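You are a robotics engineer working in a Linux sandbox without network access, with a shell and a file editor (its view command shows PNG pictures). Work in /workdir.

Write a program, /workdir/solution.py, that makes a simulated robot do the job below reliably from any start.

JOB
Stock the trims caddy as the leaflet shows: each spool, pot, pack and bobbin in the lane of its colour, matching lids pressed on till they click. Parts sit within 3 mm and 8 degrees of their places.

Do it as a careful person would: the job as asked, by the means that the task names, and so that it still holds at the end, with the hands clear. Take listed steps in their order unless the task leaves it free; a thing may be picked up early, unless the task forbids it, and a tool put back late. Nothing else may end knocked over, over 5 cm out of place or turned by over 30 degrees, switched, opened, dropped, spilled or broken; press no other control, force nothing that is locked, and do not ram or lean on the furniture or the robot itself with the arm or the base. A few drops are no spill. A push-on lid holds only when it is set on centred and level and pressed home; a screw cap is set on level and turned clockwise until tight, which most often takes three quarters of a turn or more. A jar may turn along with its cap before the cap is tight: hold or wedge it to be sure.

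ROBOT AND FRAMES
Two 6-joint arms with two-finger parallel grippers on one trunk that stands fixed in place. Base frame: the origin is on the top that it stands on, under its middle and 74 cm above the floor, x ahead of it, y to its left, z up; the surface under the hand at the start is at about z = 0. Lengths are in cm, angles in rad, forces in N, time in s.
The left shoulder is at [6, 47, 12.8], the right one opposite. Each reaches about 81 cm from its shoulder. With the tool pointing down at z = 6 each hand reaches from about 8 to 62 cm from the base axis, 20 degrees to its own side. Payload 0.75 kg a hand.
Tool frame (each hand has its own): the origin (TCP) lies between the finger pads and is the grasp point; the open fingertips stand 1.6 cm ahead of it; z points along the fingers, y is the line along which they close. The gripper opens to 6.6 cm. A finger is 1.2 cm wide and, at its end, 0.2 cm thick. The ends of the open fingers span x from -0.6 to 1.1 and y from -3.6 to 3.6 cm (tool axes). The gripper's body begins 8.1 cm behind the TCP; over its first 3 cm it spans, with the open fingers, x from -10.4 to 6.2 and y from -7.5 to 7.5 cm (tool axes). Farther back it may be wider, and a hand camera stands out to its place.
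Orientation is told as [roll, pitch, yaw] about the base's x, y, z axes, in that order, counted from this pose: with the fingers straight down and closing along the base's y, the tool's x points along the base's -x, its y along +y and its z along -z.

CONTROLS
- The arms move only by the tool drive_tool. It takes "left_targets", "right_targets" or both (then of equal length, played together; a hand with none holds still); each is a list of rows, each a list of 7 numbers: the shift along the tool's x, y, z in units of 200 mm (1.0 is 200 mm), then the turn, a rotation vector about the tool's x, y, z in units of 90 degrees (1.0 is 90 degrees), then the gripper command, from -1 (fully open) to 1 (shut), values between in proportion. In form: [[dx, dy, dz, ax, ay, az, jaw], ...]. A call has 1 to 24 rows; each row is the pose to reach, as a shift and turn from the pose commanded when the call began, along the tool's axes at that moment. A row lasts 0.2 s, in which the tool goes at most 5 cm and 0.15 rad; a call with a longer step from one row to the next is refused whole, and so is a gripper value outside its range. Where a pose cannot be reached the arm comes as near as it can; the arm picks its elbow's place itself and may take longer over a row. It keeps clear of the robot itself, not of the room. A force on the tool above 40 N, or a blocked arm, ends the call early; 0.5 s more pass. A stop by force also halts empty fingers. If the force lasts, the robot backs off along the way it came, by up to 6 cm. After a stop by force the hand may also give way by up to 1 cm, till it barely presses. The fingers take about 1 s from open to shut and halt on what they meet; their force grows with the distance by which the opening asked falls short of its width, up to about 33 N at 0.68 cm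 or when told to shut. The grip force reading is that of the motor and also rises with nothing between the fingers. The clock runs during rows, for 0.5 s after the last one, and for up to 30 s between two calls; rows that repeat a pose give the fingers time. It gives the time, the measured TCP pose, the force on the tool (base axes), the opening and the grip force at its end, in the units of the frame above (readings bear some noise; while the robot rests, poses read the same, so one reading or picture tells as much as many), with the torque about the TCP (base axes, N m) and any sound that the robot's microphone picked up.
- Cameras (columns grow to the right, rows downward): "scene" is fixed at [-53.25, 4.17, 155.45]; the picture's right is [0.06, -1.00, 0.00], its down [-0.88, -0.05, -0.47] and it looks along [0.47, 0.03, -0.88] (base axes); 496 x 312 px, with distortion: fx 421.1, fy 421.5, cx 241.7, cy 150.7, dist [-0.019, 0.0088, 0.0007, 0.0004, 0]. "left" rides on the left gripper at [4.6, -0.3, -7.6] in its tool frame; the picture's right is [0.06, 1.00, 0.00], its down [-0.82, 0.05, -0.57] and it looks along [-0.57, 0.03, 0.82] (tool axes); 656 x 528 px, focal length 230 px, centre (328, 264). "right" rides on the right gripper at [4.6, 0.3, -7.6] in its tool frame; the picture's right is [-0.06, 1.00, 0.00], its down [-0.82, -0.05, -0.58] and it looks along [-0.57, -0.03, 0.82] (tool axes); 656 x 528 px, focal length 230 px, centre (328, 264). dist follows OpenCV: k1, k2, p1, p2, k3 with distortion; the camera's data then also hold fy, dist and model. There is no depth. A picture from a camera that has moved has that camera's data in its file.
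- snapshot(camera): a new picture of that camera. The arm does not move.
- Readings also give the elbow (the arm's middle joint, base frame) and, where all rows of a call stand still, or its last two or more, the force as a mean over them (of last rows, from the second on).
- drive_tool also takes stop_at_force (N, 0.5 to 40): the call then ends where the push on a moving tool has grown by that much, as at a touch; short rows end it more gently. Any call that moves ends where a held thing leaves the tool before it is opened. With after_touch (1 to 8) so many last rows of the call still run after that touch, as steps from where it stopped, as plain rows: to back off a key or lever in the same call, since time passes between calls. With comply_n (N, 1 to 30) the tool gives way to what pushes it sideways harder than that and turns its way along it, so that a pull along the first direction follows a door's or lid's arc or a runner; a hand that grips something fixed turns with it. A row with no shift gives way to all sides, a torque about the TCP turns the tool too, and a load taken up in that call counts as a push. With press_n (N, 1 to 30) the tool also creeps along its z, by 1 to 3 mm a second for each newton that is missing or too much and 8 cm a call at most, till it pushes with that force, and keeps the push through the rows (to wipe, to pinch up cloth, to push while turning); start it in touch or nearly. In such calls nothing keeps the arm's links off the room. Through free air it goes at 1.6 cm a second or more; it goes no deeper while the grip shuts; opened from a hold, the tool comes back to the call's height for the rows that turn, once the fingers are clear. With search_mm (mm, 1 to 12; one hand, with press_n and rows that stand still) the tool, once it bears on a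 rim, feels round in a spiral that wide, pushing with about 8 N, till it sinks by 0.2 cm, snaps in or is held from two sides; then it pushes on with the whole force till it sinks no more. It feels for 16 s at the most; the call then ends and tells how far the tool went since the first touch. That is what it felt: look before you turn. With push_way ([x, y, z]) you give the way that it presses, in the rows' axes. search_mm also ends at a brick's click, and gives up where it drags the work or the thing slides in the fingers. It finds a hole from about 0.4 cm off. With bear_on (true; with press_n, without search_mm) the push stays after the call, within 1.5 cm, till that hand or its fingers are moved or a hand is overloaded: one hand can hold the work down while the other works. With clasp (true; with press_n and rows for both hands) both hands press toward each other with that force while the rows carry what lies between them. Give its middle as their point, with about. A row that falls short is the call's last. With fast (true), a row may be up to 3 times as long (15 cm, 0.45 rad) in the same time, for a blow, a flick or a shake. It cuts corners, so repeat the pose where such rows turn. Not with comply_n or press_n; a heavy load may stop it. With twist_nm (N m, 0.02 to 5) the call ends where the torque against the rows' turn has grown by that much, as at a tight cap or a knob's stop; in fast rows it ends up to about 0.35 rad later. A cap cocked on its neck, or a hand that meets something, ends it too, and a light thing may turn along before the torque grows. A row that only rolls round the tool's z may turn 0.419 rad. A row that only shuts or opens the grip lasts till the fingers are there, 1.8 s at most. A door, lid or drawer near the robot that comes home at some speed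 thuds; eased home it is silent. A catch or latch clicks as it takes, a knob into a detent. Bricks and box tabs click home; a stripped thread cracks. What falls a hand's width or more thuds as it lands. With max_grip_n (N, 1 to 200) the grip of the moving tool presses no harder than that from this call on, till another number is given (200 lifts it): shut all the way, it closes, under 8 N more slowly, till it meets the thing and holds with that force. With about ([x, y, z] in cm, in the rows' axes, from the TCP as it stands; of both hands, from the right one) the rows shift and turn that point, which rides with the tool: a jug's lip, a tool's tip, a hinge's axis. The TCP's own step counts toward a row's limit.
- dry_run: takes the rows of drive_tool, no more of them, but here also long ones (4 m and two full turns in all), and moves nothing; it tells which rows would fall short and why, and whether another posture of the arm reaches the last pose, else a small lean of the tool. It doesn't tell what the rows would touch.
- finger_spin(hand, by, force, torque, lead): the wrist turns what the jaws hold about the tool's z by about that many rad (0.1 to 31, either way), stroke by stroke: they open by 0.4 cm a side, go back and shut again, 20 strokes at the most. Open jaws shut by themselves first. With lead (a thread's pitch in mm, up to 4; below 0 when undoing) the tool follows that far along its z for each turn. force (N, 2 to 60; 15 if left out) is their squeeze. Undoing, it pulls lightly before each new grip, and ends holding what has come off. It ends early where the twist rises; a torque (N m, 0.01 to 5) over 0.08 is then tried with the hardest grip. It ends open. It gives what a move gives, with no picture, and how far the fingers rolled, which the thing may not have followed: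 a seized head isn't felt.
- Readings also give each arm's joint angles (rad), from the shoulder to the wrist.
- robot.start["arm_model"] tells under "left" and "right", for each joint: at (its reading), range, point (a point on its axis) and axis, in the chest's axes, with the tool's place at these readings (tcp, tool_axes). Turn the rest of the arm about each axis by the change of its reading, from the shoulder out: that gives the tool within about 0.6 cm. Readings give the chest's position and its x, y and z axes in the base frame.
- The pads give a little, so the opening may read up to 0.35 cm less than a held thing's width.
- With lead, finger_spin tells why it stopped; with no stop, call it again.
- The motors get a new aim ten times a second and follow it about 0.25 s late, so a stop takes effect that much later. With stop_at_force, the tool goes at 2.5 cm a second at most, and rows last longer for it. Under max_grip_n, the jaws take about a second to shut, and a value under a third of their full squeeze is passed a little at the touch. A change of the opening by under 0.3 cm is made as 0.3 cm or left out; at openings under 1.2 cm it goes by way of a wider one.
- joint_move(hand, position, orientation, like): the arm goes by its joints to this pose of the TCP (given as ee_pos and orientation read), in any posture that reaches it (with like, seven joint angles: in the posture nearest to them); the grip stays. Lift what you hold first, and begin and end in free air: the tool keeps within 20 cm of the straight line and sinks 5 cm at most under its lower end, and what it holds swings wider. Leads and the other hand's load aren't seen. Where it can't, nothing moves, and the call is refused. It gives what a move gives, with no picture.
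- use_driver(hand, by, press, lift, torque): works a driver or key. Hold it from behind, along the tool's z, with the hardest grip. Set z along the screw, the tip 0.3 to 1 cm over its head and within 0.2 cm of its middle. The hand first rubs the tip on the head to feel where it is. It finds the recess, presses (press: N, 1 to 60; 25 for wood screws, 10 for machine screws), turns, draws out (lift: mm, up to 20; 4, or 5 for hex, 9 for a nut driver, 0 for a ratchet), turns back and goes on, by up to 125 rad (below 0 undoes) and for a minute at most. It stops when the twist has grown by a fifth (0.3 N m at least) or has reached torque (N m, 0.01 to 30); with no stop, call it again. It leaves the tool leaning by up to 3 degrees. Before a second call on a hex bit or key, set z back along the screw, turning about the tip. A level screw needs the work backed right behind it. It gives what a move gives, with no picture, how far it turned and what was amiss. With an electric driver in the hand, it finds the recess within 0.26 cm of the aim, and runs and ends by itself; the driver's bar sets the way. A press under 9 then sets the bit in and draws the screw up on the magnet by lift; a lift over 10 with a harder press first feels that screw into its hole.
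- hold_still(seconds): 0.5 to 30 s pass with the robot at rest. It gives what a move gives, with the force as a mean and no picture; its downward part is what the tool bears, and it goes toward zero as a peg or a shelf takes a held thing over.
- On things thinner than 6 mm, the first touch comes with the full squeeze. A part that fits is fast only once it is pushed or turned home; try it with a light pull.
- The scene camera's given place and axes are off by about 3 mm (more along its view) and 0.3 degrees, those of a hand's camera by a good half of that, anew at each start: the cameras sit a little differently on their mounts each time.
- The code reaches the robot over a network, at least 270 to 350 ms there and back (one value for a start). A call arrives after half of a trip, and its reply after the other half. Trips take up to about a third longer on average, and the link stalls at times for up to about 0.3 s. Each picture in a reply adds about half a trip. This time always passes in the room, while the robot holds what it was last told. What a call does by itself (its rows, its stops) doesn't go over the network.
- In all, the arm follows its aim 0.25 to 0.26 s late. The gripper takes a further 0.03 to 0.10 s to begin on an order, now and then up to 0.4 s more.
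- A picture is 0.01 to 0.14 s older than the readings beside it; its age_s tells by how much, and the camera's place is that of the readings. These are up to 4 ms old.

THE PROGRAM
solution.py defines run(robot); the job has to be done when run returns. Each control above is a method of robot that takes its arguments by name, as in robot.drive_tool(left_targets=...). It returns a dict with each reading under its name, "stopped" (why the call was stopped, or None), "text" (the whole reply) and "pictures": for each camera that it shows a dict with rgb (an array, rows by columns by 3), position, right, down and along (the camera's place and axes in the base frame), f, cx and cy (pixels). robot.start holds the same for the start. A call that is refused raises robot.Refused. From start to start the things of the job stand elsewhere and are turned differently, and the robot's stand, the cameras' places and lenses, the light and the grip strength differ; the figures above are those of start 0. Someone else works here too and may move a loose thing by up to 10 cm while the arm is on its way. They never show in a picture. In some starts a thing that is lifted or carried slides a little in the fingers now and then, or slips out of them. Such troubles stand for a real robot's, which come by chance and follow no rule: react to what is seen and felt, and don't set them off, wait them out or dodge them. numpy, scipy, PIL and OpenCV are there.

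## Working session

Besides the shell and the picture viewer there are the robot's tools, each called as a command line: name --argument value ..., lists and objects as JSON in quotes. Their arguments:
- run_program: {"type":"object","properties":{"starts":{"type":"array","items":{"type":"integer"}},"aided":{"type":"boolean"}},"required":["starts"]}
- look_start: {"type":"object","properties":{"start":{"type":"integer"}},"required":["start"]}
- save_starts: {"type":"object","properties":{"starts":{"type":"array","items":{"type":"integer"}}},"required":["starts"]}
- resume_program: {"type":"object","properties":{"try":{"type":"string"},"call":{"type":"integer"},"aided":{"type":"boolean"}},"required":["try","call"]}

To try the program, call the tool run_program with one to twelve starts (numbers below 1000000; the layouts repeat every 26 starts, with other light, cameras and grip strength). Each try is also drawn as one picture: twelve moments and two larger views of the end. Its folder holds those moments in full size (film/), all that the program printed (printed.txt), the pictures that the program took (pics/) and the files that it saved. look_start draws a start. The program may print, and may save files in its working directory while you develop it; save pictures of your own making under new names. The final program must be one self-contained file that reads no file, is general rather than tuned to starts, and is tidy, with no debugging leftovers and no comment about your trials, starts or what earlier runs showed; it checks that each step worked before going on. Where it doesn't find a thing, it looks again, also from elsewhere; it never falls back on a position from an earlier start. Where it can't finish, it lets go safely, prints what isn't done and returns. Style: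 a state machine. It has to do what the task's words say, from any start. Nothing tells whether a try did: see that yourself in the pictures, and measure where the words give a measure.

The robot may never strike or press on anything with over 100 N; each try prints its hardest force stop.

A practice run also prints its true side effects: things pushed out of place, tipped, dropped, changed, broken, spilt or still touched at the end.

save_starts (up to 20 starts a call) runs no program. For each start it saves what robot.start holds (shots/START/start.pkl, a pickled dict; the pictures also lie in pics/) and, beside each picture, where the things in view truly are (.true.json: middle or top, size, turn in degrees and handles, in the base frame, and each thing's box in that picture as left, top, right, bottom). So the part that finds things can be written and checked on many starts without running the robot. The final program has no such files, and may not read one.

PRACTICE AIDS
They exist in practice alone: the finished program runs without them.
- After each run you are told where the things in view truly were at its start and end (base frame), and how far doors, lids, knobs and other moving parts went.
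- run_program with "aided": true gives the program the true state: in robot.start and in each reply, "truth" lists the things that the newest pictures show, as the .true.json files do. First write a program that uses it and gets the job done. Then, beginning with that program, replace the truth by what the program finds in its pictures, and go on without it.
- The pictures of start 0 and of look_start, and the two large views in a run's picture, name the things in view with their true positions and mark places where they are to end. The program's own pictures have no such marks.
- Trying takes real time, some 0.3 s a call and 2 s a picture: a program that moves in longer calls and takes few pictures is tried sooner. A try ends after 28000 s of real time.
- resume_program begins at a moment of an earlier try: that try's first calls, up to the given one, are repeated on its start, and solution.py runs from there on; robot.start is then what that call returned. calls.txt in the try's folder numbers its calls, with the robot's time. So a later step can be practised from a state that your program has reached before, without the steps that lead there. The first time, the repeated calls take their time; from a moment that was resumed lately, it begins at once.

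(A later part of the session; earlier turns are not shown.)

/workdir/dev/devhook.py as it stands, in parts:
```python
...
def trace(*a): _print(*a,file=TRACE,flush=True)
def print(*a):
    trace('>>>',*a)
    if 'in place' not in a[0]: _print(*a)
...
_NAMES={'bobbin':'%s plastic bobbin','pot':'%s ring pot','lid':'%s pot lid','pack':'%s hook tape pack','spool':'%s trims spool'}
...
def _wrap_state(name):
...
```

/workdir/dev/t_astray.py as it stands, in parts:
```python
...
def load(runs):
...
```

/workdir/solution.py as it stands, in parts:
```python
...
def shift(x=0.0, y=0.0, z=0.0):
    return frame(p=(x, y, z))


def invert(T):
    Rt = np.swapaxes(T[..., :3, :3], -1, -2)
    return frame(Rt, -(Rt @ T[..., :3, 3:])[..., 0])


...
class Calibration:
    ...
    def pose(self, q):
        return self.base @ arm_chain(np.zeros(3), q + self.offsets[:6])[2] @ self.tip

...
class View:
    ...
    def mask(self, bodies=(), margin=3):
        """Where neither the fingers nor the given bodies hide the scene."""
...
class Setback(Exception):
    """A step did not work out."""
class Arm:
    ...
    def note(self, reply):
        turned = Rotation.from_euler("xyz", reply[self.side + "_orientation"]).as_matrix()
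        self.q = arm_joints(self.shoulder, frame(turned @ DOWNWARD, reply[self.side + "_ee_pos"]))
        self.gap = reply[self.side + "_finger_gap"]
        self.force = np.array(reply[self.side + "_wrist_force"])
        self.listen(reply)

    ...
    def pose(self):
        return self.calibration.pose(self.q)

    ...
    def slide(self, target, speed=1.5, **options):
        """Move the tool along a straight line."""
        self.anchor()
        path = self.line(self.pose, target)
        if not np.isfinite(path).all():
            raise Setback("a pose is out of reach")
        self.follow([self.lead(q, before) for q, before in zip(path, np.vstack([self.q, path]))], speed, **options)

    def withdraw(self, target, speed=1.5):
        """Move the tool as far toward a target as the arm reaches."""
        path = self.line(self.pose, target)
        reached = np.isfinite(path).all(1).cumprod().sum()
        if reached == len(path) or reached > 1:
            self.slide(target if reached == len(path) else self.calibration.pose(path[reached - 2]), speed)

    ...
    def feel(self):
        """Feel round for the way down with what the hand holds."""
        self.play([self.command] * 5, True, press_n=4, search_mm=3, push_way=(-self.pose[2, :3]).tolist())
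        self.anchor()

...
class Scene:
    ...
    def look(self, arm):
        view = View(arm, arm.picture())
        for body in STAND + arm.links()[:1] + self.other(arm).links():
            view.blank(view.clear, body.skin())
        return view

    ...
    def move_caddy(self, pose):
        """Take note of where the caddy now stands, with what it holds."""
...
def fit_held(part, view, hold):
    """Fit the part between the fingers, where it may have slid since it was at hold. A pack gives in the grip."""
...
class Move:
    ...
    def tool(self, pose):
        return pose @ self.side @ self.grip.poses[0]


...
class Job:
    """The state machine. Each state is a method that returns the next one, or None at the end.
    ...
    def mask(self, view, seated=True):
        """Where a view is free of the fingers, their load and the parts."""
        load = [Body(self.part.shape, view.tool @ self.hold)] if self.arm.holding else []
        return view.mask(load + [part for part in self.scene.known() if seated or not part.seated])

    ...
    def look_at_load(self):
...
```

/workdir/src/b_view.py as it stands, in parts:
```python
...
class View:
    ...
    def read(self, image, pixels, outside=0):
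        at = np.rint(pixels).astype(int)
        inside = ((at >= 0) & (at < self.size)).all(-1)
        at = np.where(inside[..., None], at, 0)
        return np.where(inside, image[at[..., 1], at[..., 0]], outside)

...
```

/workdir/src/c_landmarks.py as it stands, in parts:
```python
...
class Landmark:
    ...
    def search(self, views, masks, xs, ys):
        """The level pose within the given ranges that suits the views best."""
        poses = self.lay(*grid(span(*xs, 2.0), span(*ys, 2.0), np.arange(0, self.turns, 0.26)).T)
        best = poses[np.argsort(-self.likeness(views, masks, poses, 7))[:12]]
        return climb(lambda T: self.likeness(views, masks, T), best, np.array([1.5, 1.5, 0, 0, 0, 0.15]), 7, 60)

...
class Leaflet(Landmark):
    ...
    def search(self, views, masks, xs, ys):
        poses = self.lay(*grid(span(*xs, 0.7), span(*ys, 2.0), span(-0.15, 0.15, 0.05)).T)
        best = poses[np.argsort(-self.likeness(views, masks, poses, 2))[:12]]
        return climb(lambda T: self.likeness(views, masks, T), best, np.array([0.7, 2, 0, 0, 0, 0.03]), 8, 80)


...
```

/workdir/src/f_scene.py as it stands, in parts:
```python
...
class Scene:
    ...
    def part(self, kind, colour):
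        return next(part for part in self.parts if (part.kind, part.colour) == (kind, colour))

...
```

```bash
cd /workdir; python - <<'EOF'
import pickle,numpy as np
np.set_printoptions(suppress=True,precision=1,linewidth=170)
R=pickle.load(open('/tmp/packrows.pkl','rb'))
low=[r for r in R if r['E'][2]<2]
tilt=lambda r:np.degrees(np.arccos(abs(r['B'][2,2])))
ok=[r for r in low if r['t']['tilt']<5]
print(len(ok),'believed tilt pct',np.percentile([tilt(r) for r in ok],[50,90,97,100]),'believed z mm',np.percentile([10*r['B'][2,3] for r in ok],[0,50,90,97,100]))
for r in low:
    if r['t']['tilt']>=5 or tilt(r)>3: print(r['run'],r['n'],r['colour'],'true',r['E']*10,r['t']['tilt'],'believed',r['B'][:3,3]*10,'%.1f'%tilt(r),'sup %.2f'%r['sup'],r['gap'])
EOF
python - <<'EOF'
import glob,cv2,numpy as np
fs=sorted(glob.glob('/workdir/runs/027_start98/pics/*.png'),key=lambda p:int(p.split('/')[-1].split('_')[0]))
print(len(fs),[f.split('/')[-1][:-4] for f in fs[-75:]])
EOF
grep -c . runs/027_start98/calls.txt; sed -n 118,124p src/c_landmarks.py; sed -n 347,384p src/g_finding.py
```

```text
108 believed tilt pct [0.7 3.5 5.  9.6] believed z mm [-3.6 -0.2  1.7  2.7  4.5]
023_start53 420 pink true [1.8 0.4 0.1] 0 believed [ 0.4  2.1 -1.5] 3.6 sup 0.72 5.02
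023_start56 325 black true [0.6 0.1 0.1] 0 believed [ 3.7  0.8 -3.6] 3.5 sup 0.57 1.52
023_start59 424 black true [-0.2  1.6  0.1] 0 believed [-1.2  0.6  1.2] 6.1 sup 0.71 1.48
023_start65 333 black true [-1.7  1.   2.1] 4 believed [0.2 0.3 1.8] 5.2 sup 0.88 1.48
024_start62 390 pink true [1.1 0.7 8.1] 13 believed [1.2 0.4 9.5] 5.4 sup 0.66 1.5
024_start62 417 pink true [1.1 0.7 2.1] 5 believed [-1.2  0.5  5.9] 0.1 sup 0.73 1.5
024_start71 347 black true [0.8 0.6 2.1] 0 believed [ 0.8 -2.4 -1.2] 4.4 sup 0.62 5.04
024_start74 367 pink true [0.2 1.  5.1] 1 believed [ 0.1 -0.1  4.5] 3.9 sup 0.53 5.04
024_start76 327 black true [-0.   1.3  1.1] 1 believed [-2.1  0.2  3.3] 9.6 sup 0.76 1.49
024_start76 397 white true [-0.2 -0.4  0.1] 0 believed [ 0.9 -0.  -0. ] 6.6 sup 0.66 1.49
025_start56 331 black true [-3.5  1.   6.1] 14 believed [-1.3  1.2  4.1] 12.9 sup 0.56 1.52
025_start56 375 pink true [3.6 1.1 9.1] 14 believed [3.1 1.  8.7] 10.3 sup 0.74 1.52
025_start56 385 pink true [0.6 1.  3.1] 4 believed [3.3 0.7 3.5] 4.0 sup 0.77 1.52
025_start56 398 pink true [ 3.6  1.1 11.1] 8 believed [ 0.5  1.4 10.8] 0.4 sup 0.75 1.52
025_start56 407 pink true [0.6 1.  9.1] 13 believed [ 1.2  1.  10.7] 3.4 sup 0.71 1.52
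025_start56 416 pink true [-1.4  0.9  6.1] 17 believed [-1.1  0.8  8.2] 0.4 sup 0.59 1.52
025_start75 377 pink true [-0.5  0.7  0.1] 1 believed [-0.8  2.4 -1.2] 3.5 sup 0.71 5.04
025_start79 411 white true [-0.2  0.4  0.1] 0 believed [ 0.   1.6 -0.7] 3.8 sup 0.67 5.04
025_start80 351 black true [-1.1  1.   2.1] 4 believed [0.2 0.7 0.9] 3.7 sup 0.60 1.5
025_start80 392 pink true [ 1.2 -0.1  7.1] 18 believed [-1.1  0.2  3.1] 8.8 sup 0.64 1.5
025_start82 383 pink true [0.6 1.  7.1] 18 believed [1.5 1.1 5.1] 12.8 sup 0.68 1.5
025_start83 397 white true [-2.   1.   5.1] 11 believed [-2.6  0.2  3.9] 11.4 sup 0.76 1.51
205 ['502_left', '504_left', '510_left', '512_left', '514_left', '521_left', '525_left', '528_left', '530_left', '536_left', '538_left', '546_left', '548_left', '555_left', '559_left', '561_left', '567_left', '571_left', '573_left', '575_left', '581_left', '584_left', '586_left', '592_left', '596_left', '598_left', '600_left', '606_left', '608_left', '610_left', '617_left', '621_left', '623_left', '625_left', '631_left', '633_left', '635_left', '641_left', '645_left', '649_left', '652_left', '655_left', '658_left', '660_left', '662_left', '664_left', '667_left', '669_left', '671_left', '673_left', '675_left', '677_left', '680_left', '682_left', '684_left', '686_left', '688_left', '690_left', '696_left', '698_left', '700_left', '706_left', '710_left', '713_left', '715_left', '717_left', '719_left', '721_left', '724_left', '727_left', '729_left', '731_left', '733_left', '736_left', '738_left']
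681
            x = abs(x - np.clip(np.rint(x / LANES["white"]), -1, 1) * LANES["white"])
            wall = (x < SLOT_OUTER[0] + 0.15) & (abs(y - SLOT_Y) < SLOT_OUTER[1] + 0.15)
            wall |= (np.hypot(x, y - RING_Y) < RING_OUTER + 0.15) & (z <= RING_HEIGHT)
            hidden |= wall & (points[:, 2] < z - 0.1)
        return points[~hidden], self.edges[~hidden, 3:]


def is_seated(scene, part, views):
    """Whether the views, which are placed by the caddy, show a part on its seat and nothing near that suits better."""
    seat = scene.caddy.pose @ part.seat
    hidden_below = part.depth * (part.kind in ("pot", "pack")) - part.seat[2, 3] - 0.01
    inside = 0.9 * part.shape.facets[:, :3]
    inside = carry(seat, inside[inside[:, 2] > hidden_below + 0.7])
    looks = []
    for view in sorted(views, key=lambda view: distance(view.pose, seat)):
        mask = view.mask(scene.before(view, seat, part))
        pixels = view.project(inside)[0]
        kinds = view.read(view.kinds, pixels[view.read(mask, pixels) > 0])
        if len(kinds) > 0.4 * len(pixels) and distance(view.pose, seat) < 30 and len(looks) < 4:
            looks.append((view, mask, kinds))
    if not looks:
        return False
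    views, masks, kinds = zip(*looks)
    if np.mean(np.concatenate(kinds) == WOOD) > 0.07:
        return False
    if part.kind == "lid" and plain_face_is_over("lid", views, masks, seat):
        return False

    def outline(eye):
        points, tangents = part.shape.outline(eye)
        return points[points[:, 2] > hidden_below], tangents[points[:, 2] > hidden_below]

    def fit(start, spread, reaches):
        return fit_outline(outline, views, masks, start, spread, reaches, slack=0.04 * (len(views) > 1), anchor=seat)

    def home(fit):
        error = step_between(seat, fit.pose)
        return np.linalg.norm(error[:3]) < 0.3 and np.linalg.norm(error[3:]) < 0.12

    proud = np.random.default_rng(0).normal((0, 0, 0.3, 0, 0, 0), (0.15, 0.15, 0.2, 0.1, 0.1, 0.06), (12, 6))
    cocked = np.c_[np.tile(0.7 * UP, (8, 1)), circle(0, 0, 0, 0.45, 8)[:, :3]]
    fits = [fit(seat @ nudge(start), (0.2, 0.2, 0.5, 0.12, 0.12, 0.08), (6, 4, 3, 2, 2)) for start in (*proud, *cocked)]
    fits.append(fit(seat, (0.07, 0.07, 0.1, 0.02, 0.02, 0.02), (4, 3, 2, 2)))
    best = max(fits, key=lambda fit: fit.support + 0.1 * home(fit))
    return home(best) and best.count > 30 and best.support > FAIR_ON_SEAT[part.kind] + 0.1 * (len(views) == 1)
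```

```bash
cd /workdir; python - <<'EOF'
import glob,cv2,numpy as np
fs=sorted(glob.glob('/workdir/runs/027_start98/pics/*.png'),key=lambda p:int(p.split('/')[-1].split('_')[0]))
sel=[f for f in fs if int(f.split('/')[-1].split('_')[0]) in (510,521,536,546,555,567,571,573,645,649,658,662,675,682,686,696,700,706,710,713)]
ims=[]
for f in sel:
    im=cv2.imread(f)[60:340,180:480]; im=(255*(im/255.)**0.7).astype(np.uint8); cv2.putText(im,f.split('/')[-1][:-4],(5,18),0,0.6,(0,255,255),2); ims.append(im)
cv2.imwrite('v/a.png',np.vstack([np.hstack(ims[i:i+5]) for i in range(0,20,5)]))
EOF
```

```text
(no output)
```

View /workdir/v/a.png

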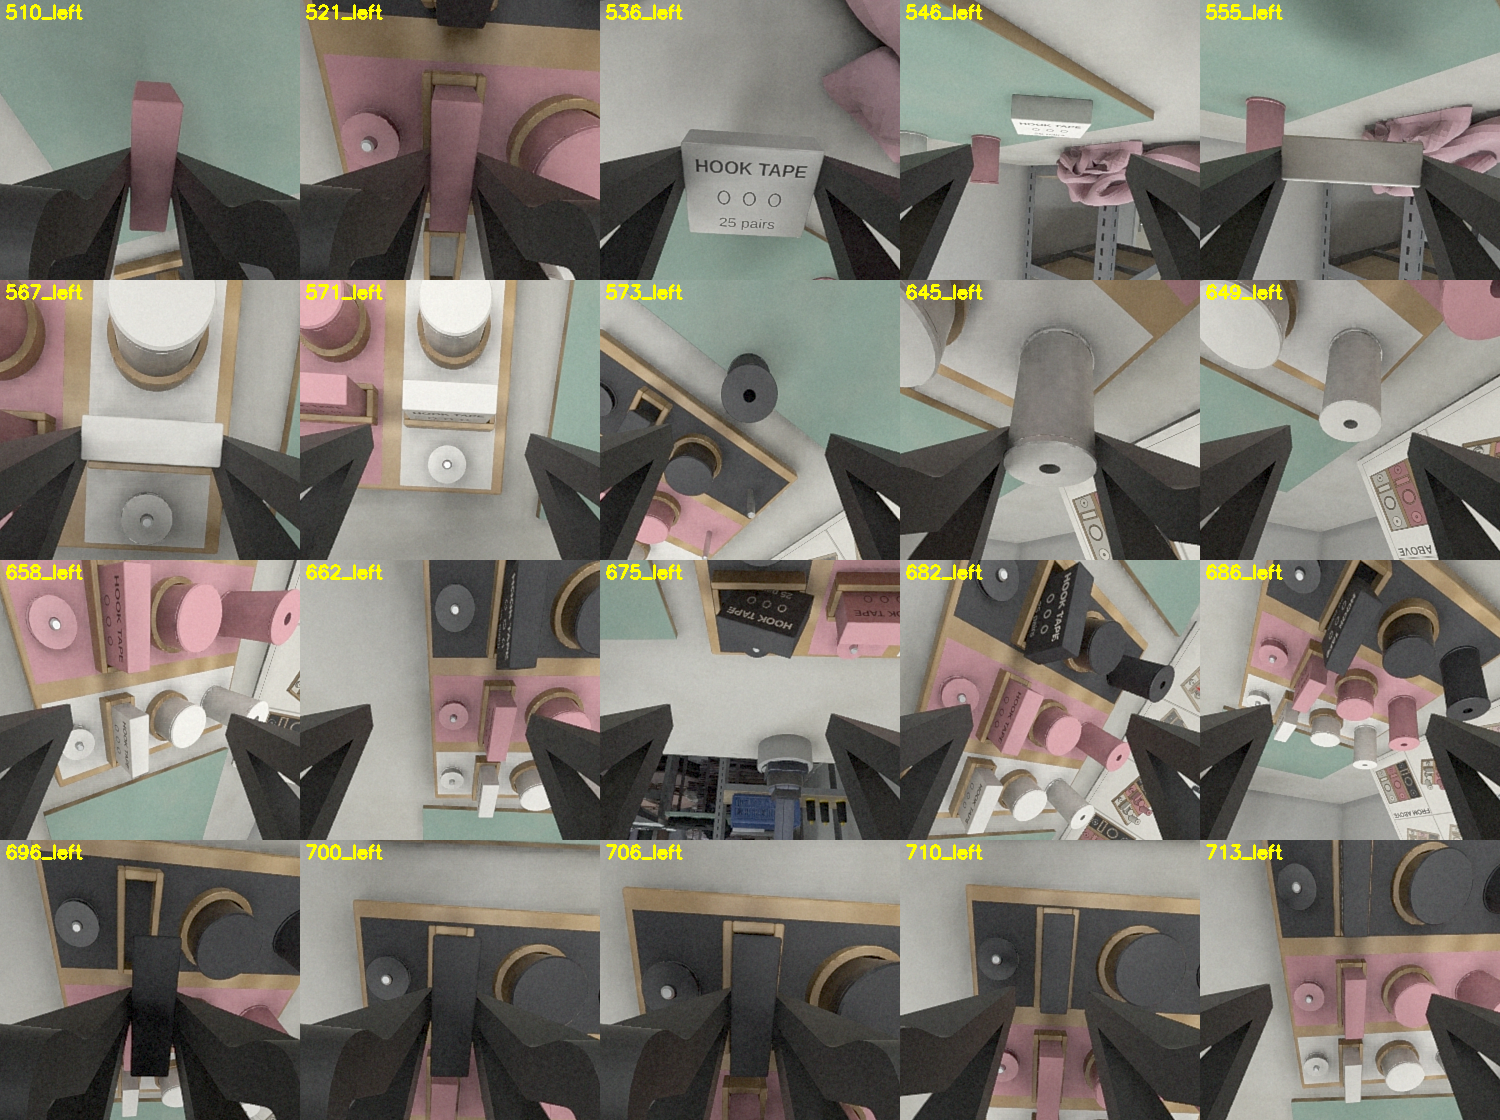

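```bash
cd /workdir; python - <<'EOF'
import glob,re
import numpy as np
pecks=[]
for f in sorted(glob.glob('/workdir/runs/02[2-5]_*/trace.txt')):
    L=open(f).read().split('\n'); part=None; cur=None; st=None
    for l in L:
        m=re.search(r'\] (\w+) ?(\w+ \w+)?',l) if l.startswith('[') else None
        if m:
            st=m[1]; cur=None
            if st=='approach': part=m[2]
        if st!='insert' or not part.endswith('pack'): continue
        m=re.search(r'held #\d+ .* true seat \[(.*)\]\|(\d+)',l)
        if m:
            z=float(m[1].split()[2])
            if z>2: cur=dict(run=f.split('/')[-2],s=[],end=None,t0=int(m[2])); pecks.append(cur)
            elif cur and cur['end'] is None: cur['end']=(z,int(m[2]))
        m=re.search(r'slide #\d+ z ([\d.]+) \[(.*?)\] \[(.*?)\] gap ([\d.]+)',l)
        if m and cur and cur['end'] is None: cur['s'].append((float(m[1]),[float(x) for x in m[2].split()],[float(x) for x in m[3].split()])); cur['gap']=float(m[4])
        if 'feel' in l and cur: cur['s'].append('F')
for g in (1,0):
    P=[p for p in pecks if len(p['s'])>=4 and (p['gap']<2)==g and p['t0']<4]
    clean=[p for p in P if len(p['s'])==5 and p['end'] and p['end'][1]<5]
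    print('axis',g,'pecks',len(P),'clean',len(clean),'z err at -0.5 pct',np.percentile([p['s'][3][1][2] for p in clean],[10,50,75,90,100]),'lateral',np.percentile([np.hypot(*p['s'][2][1][:2]) for p in clean],[10,50,90]))
    for p in P:
        if p not in clean: print('  ',p['run'],'xy %.1f'%np.hypot(*p['s'][2][1][:2]),' '.join('F' if s=='F' else '%.1fmm/%.0fN'%(s[1][2],s[2][2]) for s in p['s'][3:]),p['end'])
EOF
```

```text
axis 1 pecks 96 clean 57 z err at -0.5 pct [-1.    0.    0.7   1.24  2.  ] lateral [0.2236068  0.67082039 1.23785919]
   022_start54 xy 1.1 2.3mm/6N 2.7mm/7N 6.0mm/16N (0.6, 17)
   022_start60 xy 0.4 0.7mm/6N 3.5mm/9N (0.6, 17)
   023_start63 xy 0.4 3.1mm/11N None
   023_start63 xy 0.8 3.3mm/11N F 0.3mm/3N (0.0, 1)
   023_start67 xy 1.2 6.2mm/6N 10.3mm/13N None
   023_start67 xy 0.6 7.1mm/8N F 2.6mm/7N (0.0, 1)
   023_start72 xy 1.1 4.3mm/10N None
   023_start72 xy 1.0 3.8mm/9N F 1.0mm/0N (0.1, 0)
   023_start72 xy 1.4 5.5mm/6N 9.1mm/15N None
   023_start72 xy 0.2 3.0mm/11N F 0.8mm/2N (0.1, 2)
   023_start73 xy 0.9 4.9mm/8N None
   024_start62 xy 0.2 3.7mm/12N None
   024_start62 xy 0.4 3.0mm/13N F -0.9mm/6N (0.0, 1)
   024_start64 xy 2.2 4.0mm/4N -0.5mm/2N -0.0mm/4N (0.0, 0)
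   024_start66 xy 0.5 4.6mm/8N None
   024_start66 xy 1.2 4.9mm/12N F 1.2mm/4N (0.0, 1)
   024_start70 xy 1.2 2.9mm/1N 1.0mm/1N 0.7mm/8N (0.0, 0)
   024_start71 xy 0.6 2.0mm/3N -1.1mm/0N 0.6mm/8N (0.0, 0)
   024_start76 xy 1.7 2.8mm/1N 0.7mm/2N 2.1mm/2N (0.2, 1)
   025_start55 xy 1.5 4.6mm/9N None
   025_start55 xy 1.0 4.9mm/10N None
   025_start56 xy 0.7 1.9mm/11N 3.9mm/13N (0.6, 14)
   025_start56 xy 1.8 2.4mm/8N F 0.1mm/2N (0.1, 2)
   025_start56 xy 1.3 4.3mm/13N None
   025_start56 xy 1.1 4.4mm/10N F 8.2mm/9N (0.9, 14)
   025_start80 xy 0.8 4.8mm/8N None
   025_start80 xy 0.5 3.7mm/11N F 5.1mm/14N (0.7, 18)
   025_start80 xy 0.6 2.2mm/2N -0.7mm/1N 0.8mm/1N (0.0, 1)
   025_start81 xy 0.7 4.5mm/13N None
   025_start81 xy 1.7 4.4mm/15N F 0.7mm/9N (0.0, 0)
   025_start81 xy 0.5 4.7mm/5N 7.2mm/7N None
   025_start81 xy 1.0 3.6mm/8N F 0.4mm/1N (0.0, 0)
   025_start82 xy 0.6 4.4mm/7N None
   025_start82 xy 0.6 4.9mm/11N F 5.4mm/14N (0.7, 18)
   025_start82 xy 0.3 4.2mm/6N 7.4mm/8N None
   025_start83 xy 1.3 4.7mm/5N 7.4mm/14N None
   025_start83 xy 0.5 4.4mm/6N 5.3mm/12N 3.1mm/11N (0.5, 11)
   025_start83 xy 1.3 4.5mm/10N F 0.1mm/2N (0.0, 1)
   025_start84 xy 1.3 3.5mm/8N None
axis 0 pecks 44 clean 35 z err at -0.5 pct [-1.22  0.1   0.65  0.96  1.6 ] lateral [0.28284271 0.8        1.21405712]
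   022_start60 xy 0.5 8.2mm/18N F 3.0mm/16N (0.1, 5)
   023_start53 xy 1.0 2.4mm/2N 0.8mm/1N 0.3mm/2N (0.0, 0)
   023_start59 xy 0.7 2.3mm/1N -0.6mm/1N 1.0mm/9N (0.0, 0)
   023_start65 xy 1.4 5.6mm/13N None
   023_start72 xy 1.2 4.8mm/-1N 0.3mm/2N 1.0mm/1N (0.3, 0)
   024_start68 xy 1.3 2.7mm/2N 1.1mm/2N 0.3mm/2N (0.1, 1)
   024_start71 xy 1.6 3.7mm/9N None
   024_start73 xy 2.2 4.9mm/6N 7.7mm/13N None
   024_start75 xy 0.9 2.9mm/13N None
```

```bash
cd /workdir; cat dev/build.py; cat > dev/x8.py <<'EOF'

# bench: packs only, taken out again and put back; extra pictures near the mouth
CYCLES={}
def _choose(self):
    packs=[p for p in self.scene.parts if p.kind=='pack' and p.pose is not None and CYCLES.get(p.name,0)<5]
    if not packs or REC.last['t']>1000: return self.finish
    self.part=packs[0]; CYCLES[self.part.name]=CYCLES.get(self.part.name,0)+1; self.part.seated=False; self.part.setbacks=0
    return self.approach
Job.choose=_choose
def _insert(self):
    scene, arm, part = self.scene, self.arm, self.part
    mouth, seat = part.depth, scene.caddy.pose @ self.place
    entered = mouth - 0.3
    height=lambda:(arm.pose @ self.hold - seat)[2, 3]
    def lower(to, speed=0.3): arm.slide(shift(z=to) @ seat @ invert(self.hold), speed)
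    def sight():
        view = self.look_at_load()
        fit = scene.caddy.sight(view, self.mask(view), scene.caddy.pose, 0.2)
        if fit.support > 0.35:
            scene.move_caddy(fit.pose); seat[:] = fit.pose @ self.place
    def probe(tag):
        view=scene.look(arm); f=fit_held(part,view,self.hold); g=scene.caddy.sight(view,self.mask(view),scene.caddy.pose,0.2)
        t=REC.truth.get(_NAMES['pack']%part.colour); c=REC.truth.get('trims caddy')
        REC.note(tag='probe',what=tag,peck=peck,name=part.name,read=invert(seat)@arm.pose@self.hold,cam=invert(g.pose@self.place)@view.tool@self.hold,pic=invert(g.pose@self.place)@f.pose,hold=self.hold,place=self.place,t=t,c=c,force=arm.force,gap=arm.gap,q=arm.q,side=arm.side,seat=seat.copy())
    for peck in range(6):
        lower(mouth + 2.3, 0.8); sight()
        for step in (1.6, 0.95, 0.3): lower(mouth + step)
        probe('above'); lower(mouth-0.5); probe('contact')
        if height() > entered and arm.force[2] < 5: lower(mouth - 0.9); probe('more')
        if height() > entered and peck > 3: arm.feel()
        if height() < entered:
            lower(-0.1, 0.4); probe('floor'); sight()
            return self.release
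        arm.withdraw(shift(z=3) @ arm.pose, 0.8)
    raise Setback("it does not go in")
Job.insert=_insert; _wrap_state('insert')
EOF
cp solution.py bak/solution_final_v8.py; python dev/build.py log dev/x8.py
```

```text
import glob,sys
src=''.join(open(f).read() for f in sorted(glob.glob('/workdir/src/*.py')))
if len(sys.argv)>1 and sys.argv[1]!='final':
    src+='\n\n'+open('/workdir/dev/devhook.py').read()
    for f in sys.argv[1:]:
        if f!='log': src+='\n\n'+open(f).read()
    src+='\n\n_run=run\ndef run(robot):\n    r=Rec(robot)\n    try: _run(r)\n    finally: r.save()\n'
open('/workdir/solution.py','w').write(src)
compile(src,'solution.py','exec'); print(len(src.splitlines()),'lines')
2336 lines
```

run_program --starts '[108,98,81,72]' --aided true

```text
start 108: the program ran to its end; ended at 747 s after 432 calls; force stops 0; side effects: none; picture: runs/028_start108/film.png
truly, at the start (base frame, cm): trims caddy middle [31.8, -0.8, 2.9], turned -92.0 degrees; black trims spool middle [33.5, 18.9, 3.7], turned -125.0 degrees; black ring pot middle [50.4, -44.4, 2.1], turned -11.0 degrees; black hook tape pack middle [48.6, 11.8, 2.6], turned -66.0 degrees; black plastic bobbin middle [22.2, -39.7, 1.3], turned 9.0 degrees; pink trims spool middle [47.4, 31.2, 3.7], turned -98.0 degrees; pink ring pot middle [44.5, -19.2, 1.7], turned 114.0 degrees; pink hook tape pack middle [25.8, 22.1, 2.9], turned 106.0 degrees; pink plastic bobbin middle [26.7, -22.5, 1.3], turned 167.0 degrees; white trims spool middle [53.3, 20.7, 1.7], turned 84.0 degrees; white ring pot middle [50.4, -33.9, 2.1], turned 112.0 degrees; white hook tape pack middle [32.7, 34.3, 2.9], turned -111.0 degrees; white plastic bobbin middle [30.0, -34.1, 1.3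], turned 135.0 degrees; black pot lid middle [36.5, -35.6, 1.3], turned -149.0 degrees; pink pot lid middle [37.1, -43.9, 1.3], turned -105.0 degrees; white pot lid middle [32.0, -23.5, 1.3], turned 171.0 degrees
truly, at the end (base frame, cm): trims caddy middle [31.8, -0.9, 2.9], turned -92.0 degrees; black trims spool middle [33.5, 18.9, 3.7], turned -125.0 degrees; black ring pot middle [50.4, -44.4, 2.1], turned -11.0 degrees; black hook tape pack middle [27.5, 7.5, 3.9], turned -91.0 degrees; black plastic bobbin middle [22.2, -39.7, 1.3], turned 9.0 degrees; pink trims spool middle [47.4, 31.2, 3.7], turned -98.0 degrees; pink ring pot middle [44.5, -19.2, 1.7], turned 114.0 degrees; pink hook tape pack middle [27.2, -0.7, 4.6], turned 88.0 degrees; pink plastic bobbin middle [26.7, -22.5, 1.3], turned 167.0 degrees; white trims spool middle [53.3, 20.7, 1.7], turned 84.0 degrees; white ring pot middle [50.4, -33.9, 2.1], turned 112.0 degrees; white hook tape pack middle [26.9, -8.8, 3.9], turned 88.0 degrees; white plastic bobbin middle [30.0, -34.1, 1.3], turned 135.0 degrees; black pot lid middle [36.5, -35.6, 1.3], turned -149.0 degrees; pink pot lid middle [37.1, -43.9, 1.3], turned -105.0 degrees; white pot lid middle [32.0, -23.5, 1.3], turned 171.0 degrees
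pink pack: it does not show in its place
Not done: black bobbin, pink bobbin, white bobbin, black pot, pink pot, white pot, black lid, pink lid, white lid, pink pack, black spool, pink spool, white spool

start 98: the program ran to its end; ended at 650 s after 350 calls; force stops 0; side effects: none; picture: runs/028_start98/film.png
truly, at the start (base frame, cm): trims caddy middle [33.5, -0.3, 2.9], turned -87.0 degrees; black trims spool middle [33.0, 16.4, 3.7], turned 176.0 degrees; black hook tape pack middle [49.4, 34.8, 2.1], turned -86.0 degrees; black plastic bobbin middle [15.4, -29.4, 0.5], turned -78.0 degrees; pink trims spool middle [40.3, 33.4, 3.7], turned 46.0 degrees; pink ring pot middle [44.0, -20.8, 2.5], turned 90.0 degrees; pink hook tape pack middle [31.1, 26.9, 2.9], turned -110.0 degrees; pink plastic bobbin middle [24.4, -21.3, 1.3], turned -11.0 degrees; white trims spool middle [47.4, 27.1, 3.7], turned -103.0 degrees; white ring pot middle [44.0, -28.0, 2.5], turned 90.0 degrees; white hook tape pack middle [24.4, 40.7, 0.8], turned 36.0 degrees; white plastic bobbin middle [21.2, -30.8, 1.0], turned 144.0 degrees; black pot lid middle [35.5, -28.0, 1.3], turned 90.0 degrees; pink pot lid middle [33.5, -37.3, 1.3], turned -70.0 degrees; white pot lid middle [36.6, -20.2, 1.3], turned 58.0 degrees; pot board middle [35.5, -28.0, 0.4], turned -90.0 degrees
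truly, at the end (base frame, cm): trims caddy middle [33.5, -0.3, 2.9], turned -87.0 degrees; black trims spool middle [33.0, 16.4, 3.7], turned 176.0 degrees; black ring pot middle [44.4, -33.9, 2.5], turned -173.0 degrees; black hook tape pack middle [28.4, 7.5, 4.6], turned -86.0 degrees; black plastic bobbin middle [15.4, -29.4, 0.5], turned -78.0 degrees; pink trims spool middle [40.3, 33.4, 3.7], turned 46.0 degrees; pink ring pot middle [44.0, -20.8, 2.5], turned 90.0 degrees; pink hook tape pack middle [28.9, -0.6, 3.9], turned -86.0 degrees; pink plastic bobbin middle [24.4, -21.3, 1.3], turned -11.0 degrees; white trims spool middle [47.4, 27.1, 3.7], turned -103.0 degrees; white ring pot middle [44.0, -28.0, 2.5], turned 90.0 degrees; white hook tape pack middle [29.4, -8.8, 3.9], turned -86.0 degrees; white plastic bobbin middle [21.2, -30.8, 1.0], turned 144.0 degrees; black pot lid middle [35.5, -28.0, 1.3], turned 90.0 degrees; pink pot lid middle [33.5, -37.3, 1.3], turned -70.0 degrees; white pot lid middle [36.6, -20.2, 1.3], turned 58.0 degrees
black pack: it does not show in its place
Not done: black bobbin, pink bobbin, white bobbin, black pot, pink pot, white pot, black lid, pink lid, white lid, black pack, white pack, black spool, pink spool, white spool

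start 81: the program ran to its end; ended at 554 s after 274 calls; force stops 0; side effects: none; picture: runs/028_start81/film.png
truly, at the start (base frame, cm): trims caddy middle [32.2, -1.8, 2.9], turned -91.0 degrees; black trims spool middle [47.7, 34.6, 3.7], turned -171.0 degrees; black ring pot middle [45.1, -37.6, 2.5], turned -155.0 degrees; black hook tape pack middle [33.9, 43.5, 0.8], turned -178.0 degrees; black plastic bobbin middle [21.2, -27.2, 1.0], turned 57.0 degrees; pink trims spool middle [24.1, 15.5, 2.9], turned -101.0 degrees; pink ring pot middle [44.0, -20.8, 2.5], turned 90.0 degrees; pink hook tape pack middle [32.2, 25.2, 2.9], turned 161.0 degrees; pink plastic bobbin middle [21.6, -21.4, 1.2], turned -175.0 degrees; white trims spool middle [40.4, 15.3, 1.7], turned 159.0 degrees; white ring pot middle [28.4, -18.8, 2.5], turned 41.0 degrees; white hook tape pack middle [24.4, 35.4, 2.9], turned 176.0 degrees; white plastic bobbin middle [22.1, -41.0, 0.5], turned -165.0 degrees; black pot lid middle [43.3, -30.8, 1.3], turned -148.0 degrees; pink pot lid middle [33.1, -27.7, 1.3], turned 175.0 degrees; white pot lid middle [35.5, -20.8, 1.3], turned 90.0 degrees
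truly, at the end (base frame, cm): trims caddy middle [32.2, -1.8, 2.9], turned -91.0 degrees; black trims spool middle [47.7, 34.6, 3.7], turned -171.0 degrees; black ring pot middle [45.1, -37.6, 2.5], turned -155.0 degrees; black hook tape pack middle [27.8, 6.5, 4.6], turned -91.0 degrees; black plastic bobbin middle [21.2, -27.2, 1.0], turned 57.0 degrees; pink trims spool middle [24.1, 15.5, 2.9], turned -101.0 degrees; pink ring pot middle [44.0, -20.8, 2.5], turned 90.0 degrees; pink hook tape pack middle [27.7, -1.8, 4.6], turned 88.0 degrees; pink plastic bobbin middle [21.6, -21.4, 1.2], turned -175.0 degrees; white trims spool middle [40.4, 15.3, 1.7], turned 159.0 degrees; white ring pot middle [28.4, -18.8, 2.5], turned 41.0 degrees; white hook tape pack middle [27.6, -10.2, 4.6], turned -91.0 degrees; white plastic bobbin middle [22.1, -41.0, 0.5], turned -165.0 degrees; black pot lid middle [43.3, -30.8, 1.3], turned -148.0 degrees; pink pot lid middle [33.1, -27.7, 1.3], turned 175.0 degrees; white pot lid middle [35.5, -20.8, 1.3], turned 90.0 degrees
black pack: it does not show in its place
pink pack: it does not show in its place
white pack: it does not show in its place
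Not done: black bobbin, pink bobbin, white bobbin, black pot, pink pot, white pot, black lid, pink lid, white lid, black pack, pink pack, white pack, black spool, pink spool, white spool

start 72: the program ran to its end; ended at 925 s after 554 calls; force stops 0; side effects: none; picture: runs/028_start72/film.png
truly, at the start (base frame, cm): trims caddy middle [33.5, -0.3, 2.9], turned -87.0 degrees; black trims spool middle [33.0, 16.4, 3.7], turned 176.0 degrees; black ring pot middle [44.4, -33.9, 2.5], turned -173.0 degrees; black hook tape pack middle [49.5, 34.8, 2.1], turned -86.0 degrees; pink trims spool middle [40.3, 33.4, 3.7], turned 46.0 degrees; pink ring pot middle [44.0, -20.8, 2.5], turned 90.0 degrees; pink hook tape pack middle [31.1, 26.9, 2.9], turned -110.0 degrees; white trims spool middle [47.4, 27.0, 3.7], turned -103.0 degrees; white ring pot middle [44.0, -28.0, 2.5], turned 90.0 degrees; white hook tape pack middle [24.5, 40.6, 0.8], turned 36.0 degrees; black pot lid middle [35.5, -28.0, 1.3], turned 90.0 degrees; pink pot lid middle [33.5, -37.3, 1.3], turned -70.0 degrees; white pot lid middle [36.6, -20.2, 1.3], turned 58.0 degrees; pot board middle [35.5, -28.0, 0.4], turned -90.0 degrees; spool board middle [35.4, 26.9, 0.4], turned -85.0 degrees; trims caddy leaflet middle [61.5, -0.5, 13.3], turned -90.0 degrees
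truly, at the end (base frame, cm): trims caddy middle [33.5, -0.3, 2.9], turned -87.0 degrees; black trims spool middle [33.0, 16.4, 3.7], turned 176.0 degrees; black ring pot middle [44.4, -33.9, 2.5], turned -173.0 degrees; black hook tape pack middle [28.4, 7.5, 3.9], turned -86.0 degrees; black plastic bobbin middle [15.3, -29.4, 0.5], turned -78.0 degrees; pink trims spool middle [40.3, 33.4, 3.7], turned 46.0 degrees; pink ring pot middle [44.0, -20.8, 2.5], turned 90.0 degrees; pink hook tape pack middle [28.9, -0.6, 3.9], turned -87.0 degrees; pink plastic bobbin middle [24.4, -21.3, 1.3], turned -11.0 degrees; white trims spool middle [47.4, 27.1, 3.7], turned -103.0 degrees; white ring pot middle [44.0, -28.0, 2.5], turned 90.0 degrees; white hook tape pack middle [29.3, -8.8, 3.9], turned -86.0 degrees; white plastic bobbin middle [21.2, -30.8, 1.0], turned 144.0 degrees; black pot lid middle [35.5, -28.0, 1.3], turned 90.0 degrees; pink pot lid middle [33.5, -37.3, 1.3], turned -70.0 degrees; white pot lid middle [36.6, -20.2, 1.3], turned 58.0 degrees
Not done: black bobbin, pink bobbin, white bobbin, black pot, pink pot, white pot, black lid, pink lid, white lid, black spool, pink spool, white spool
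```

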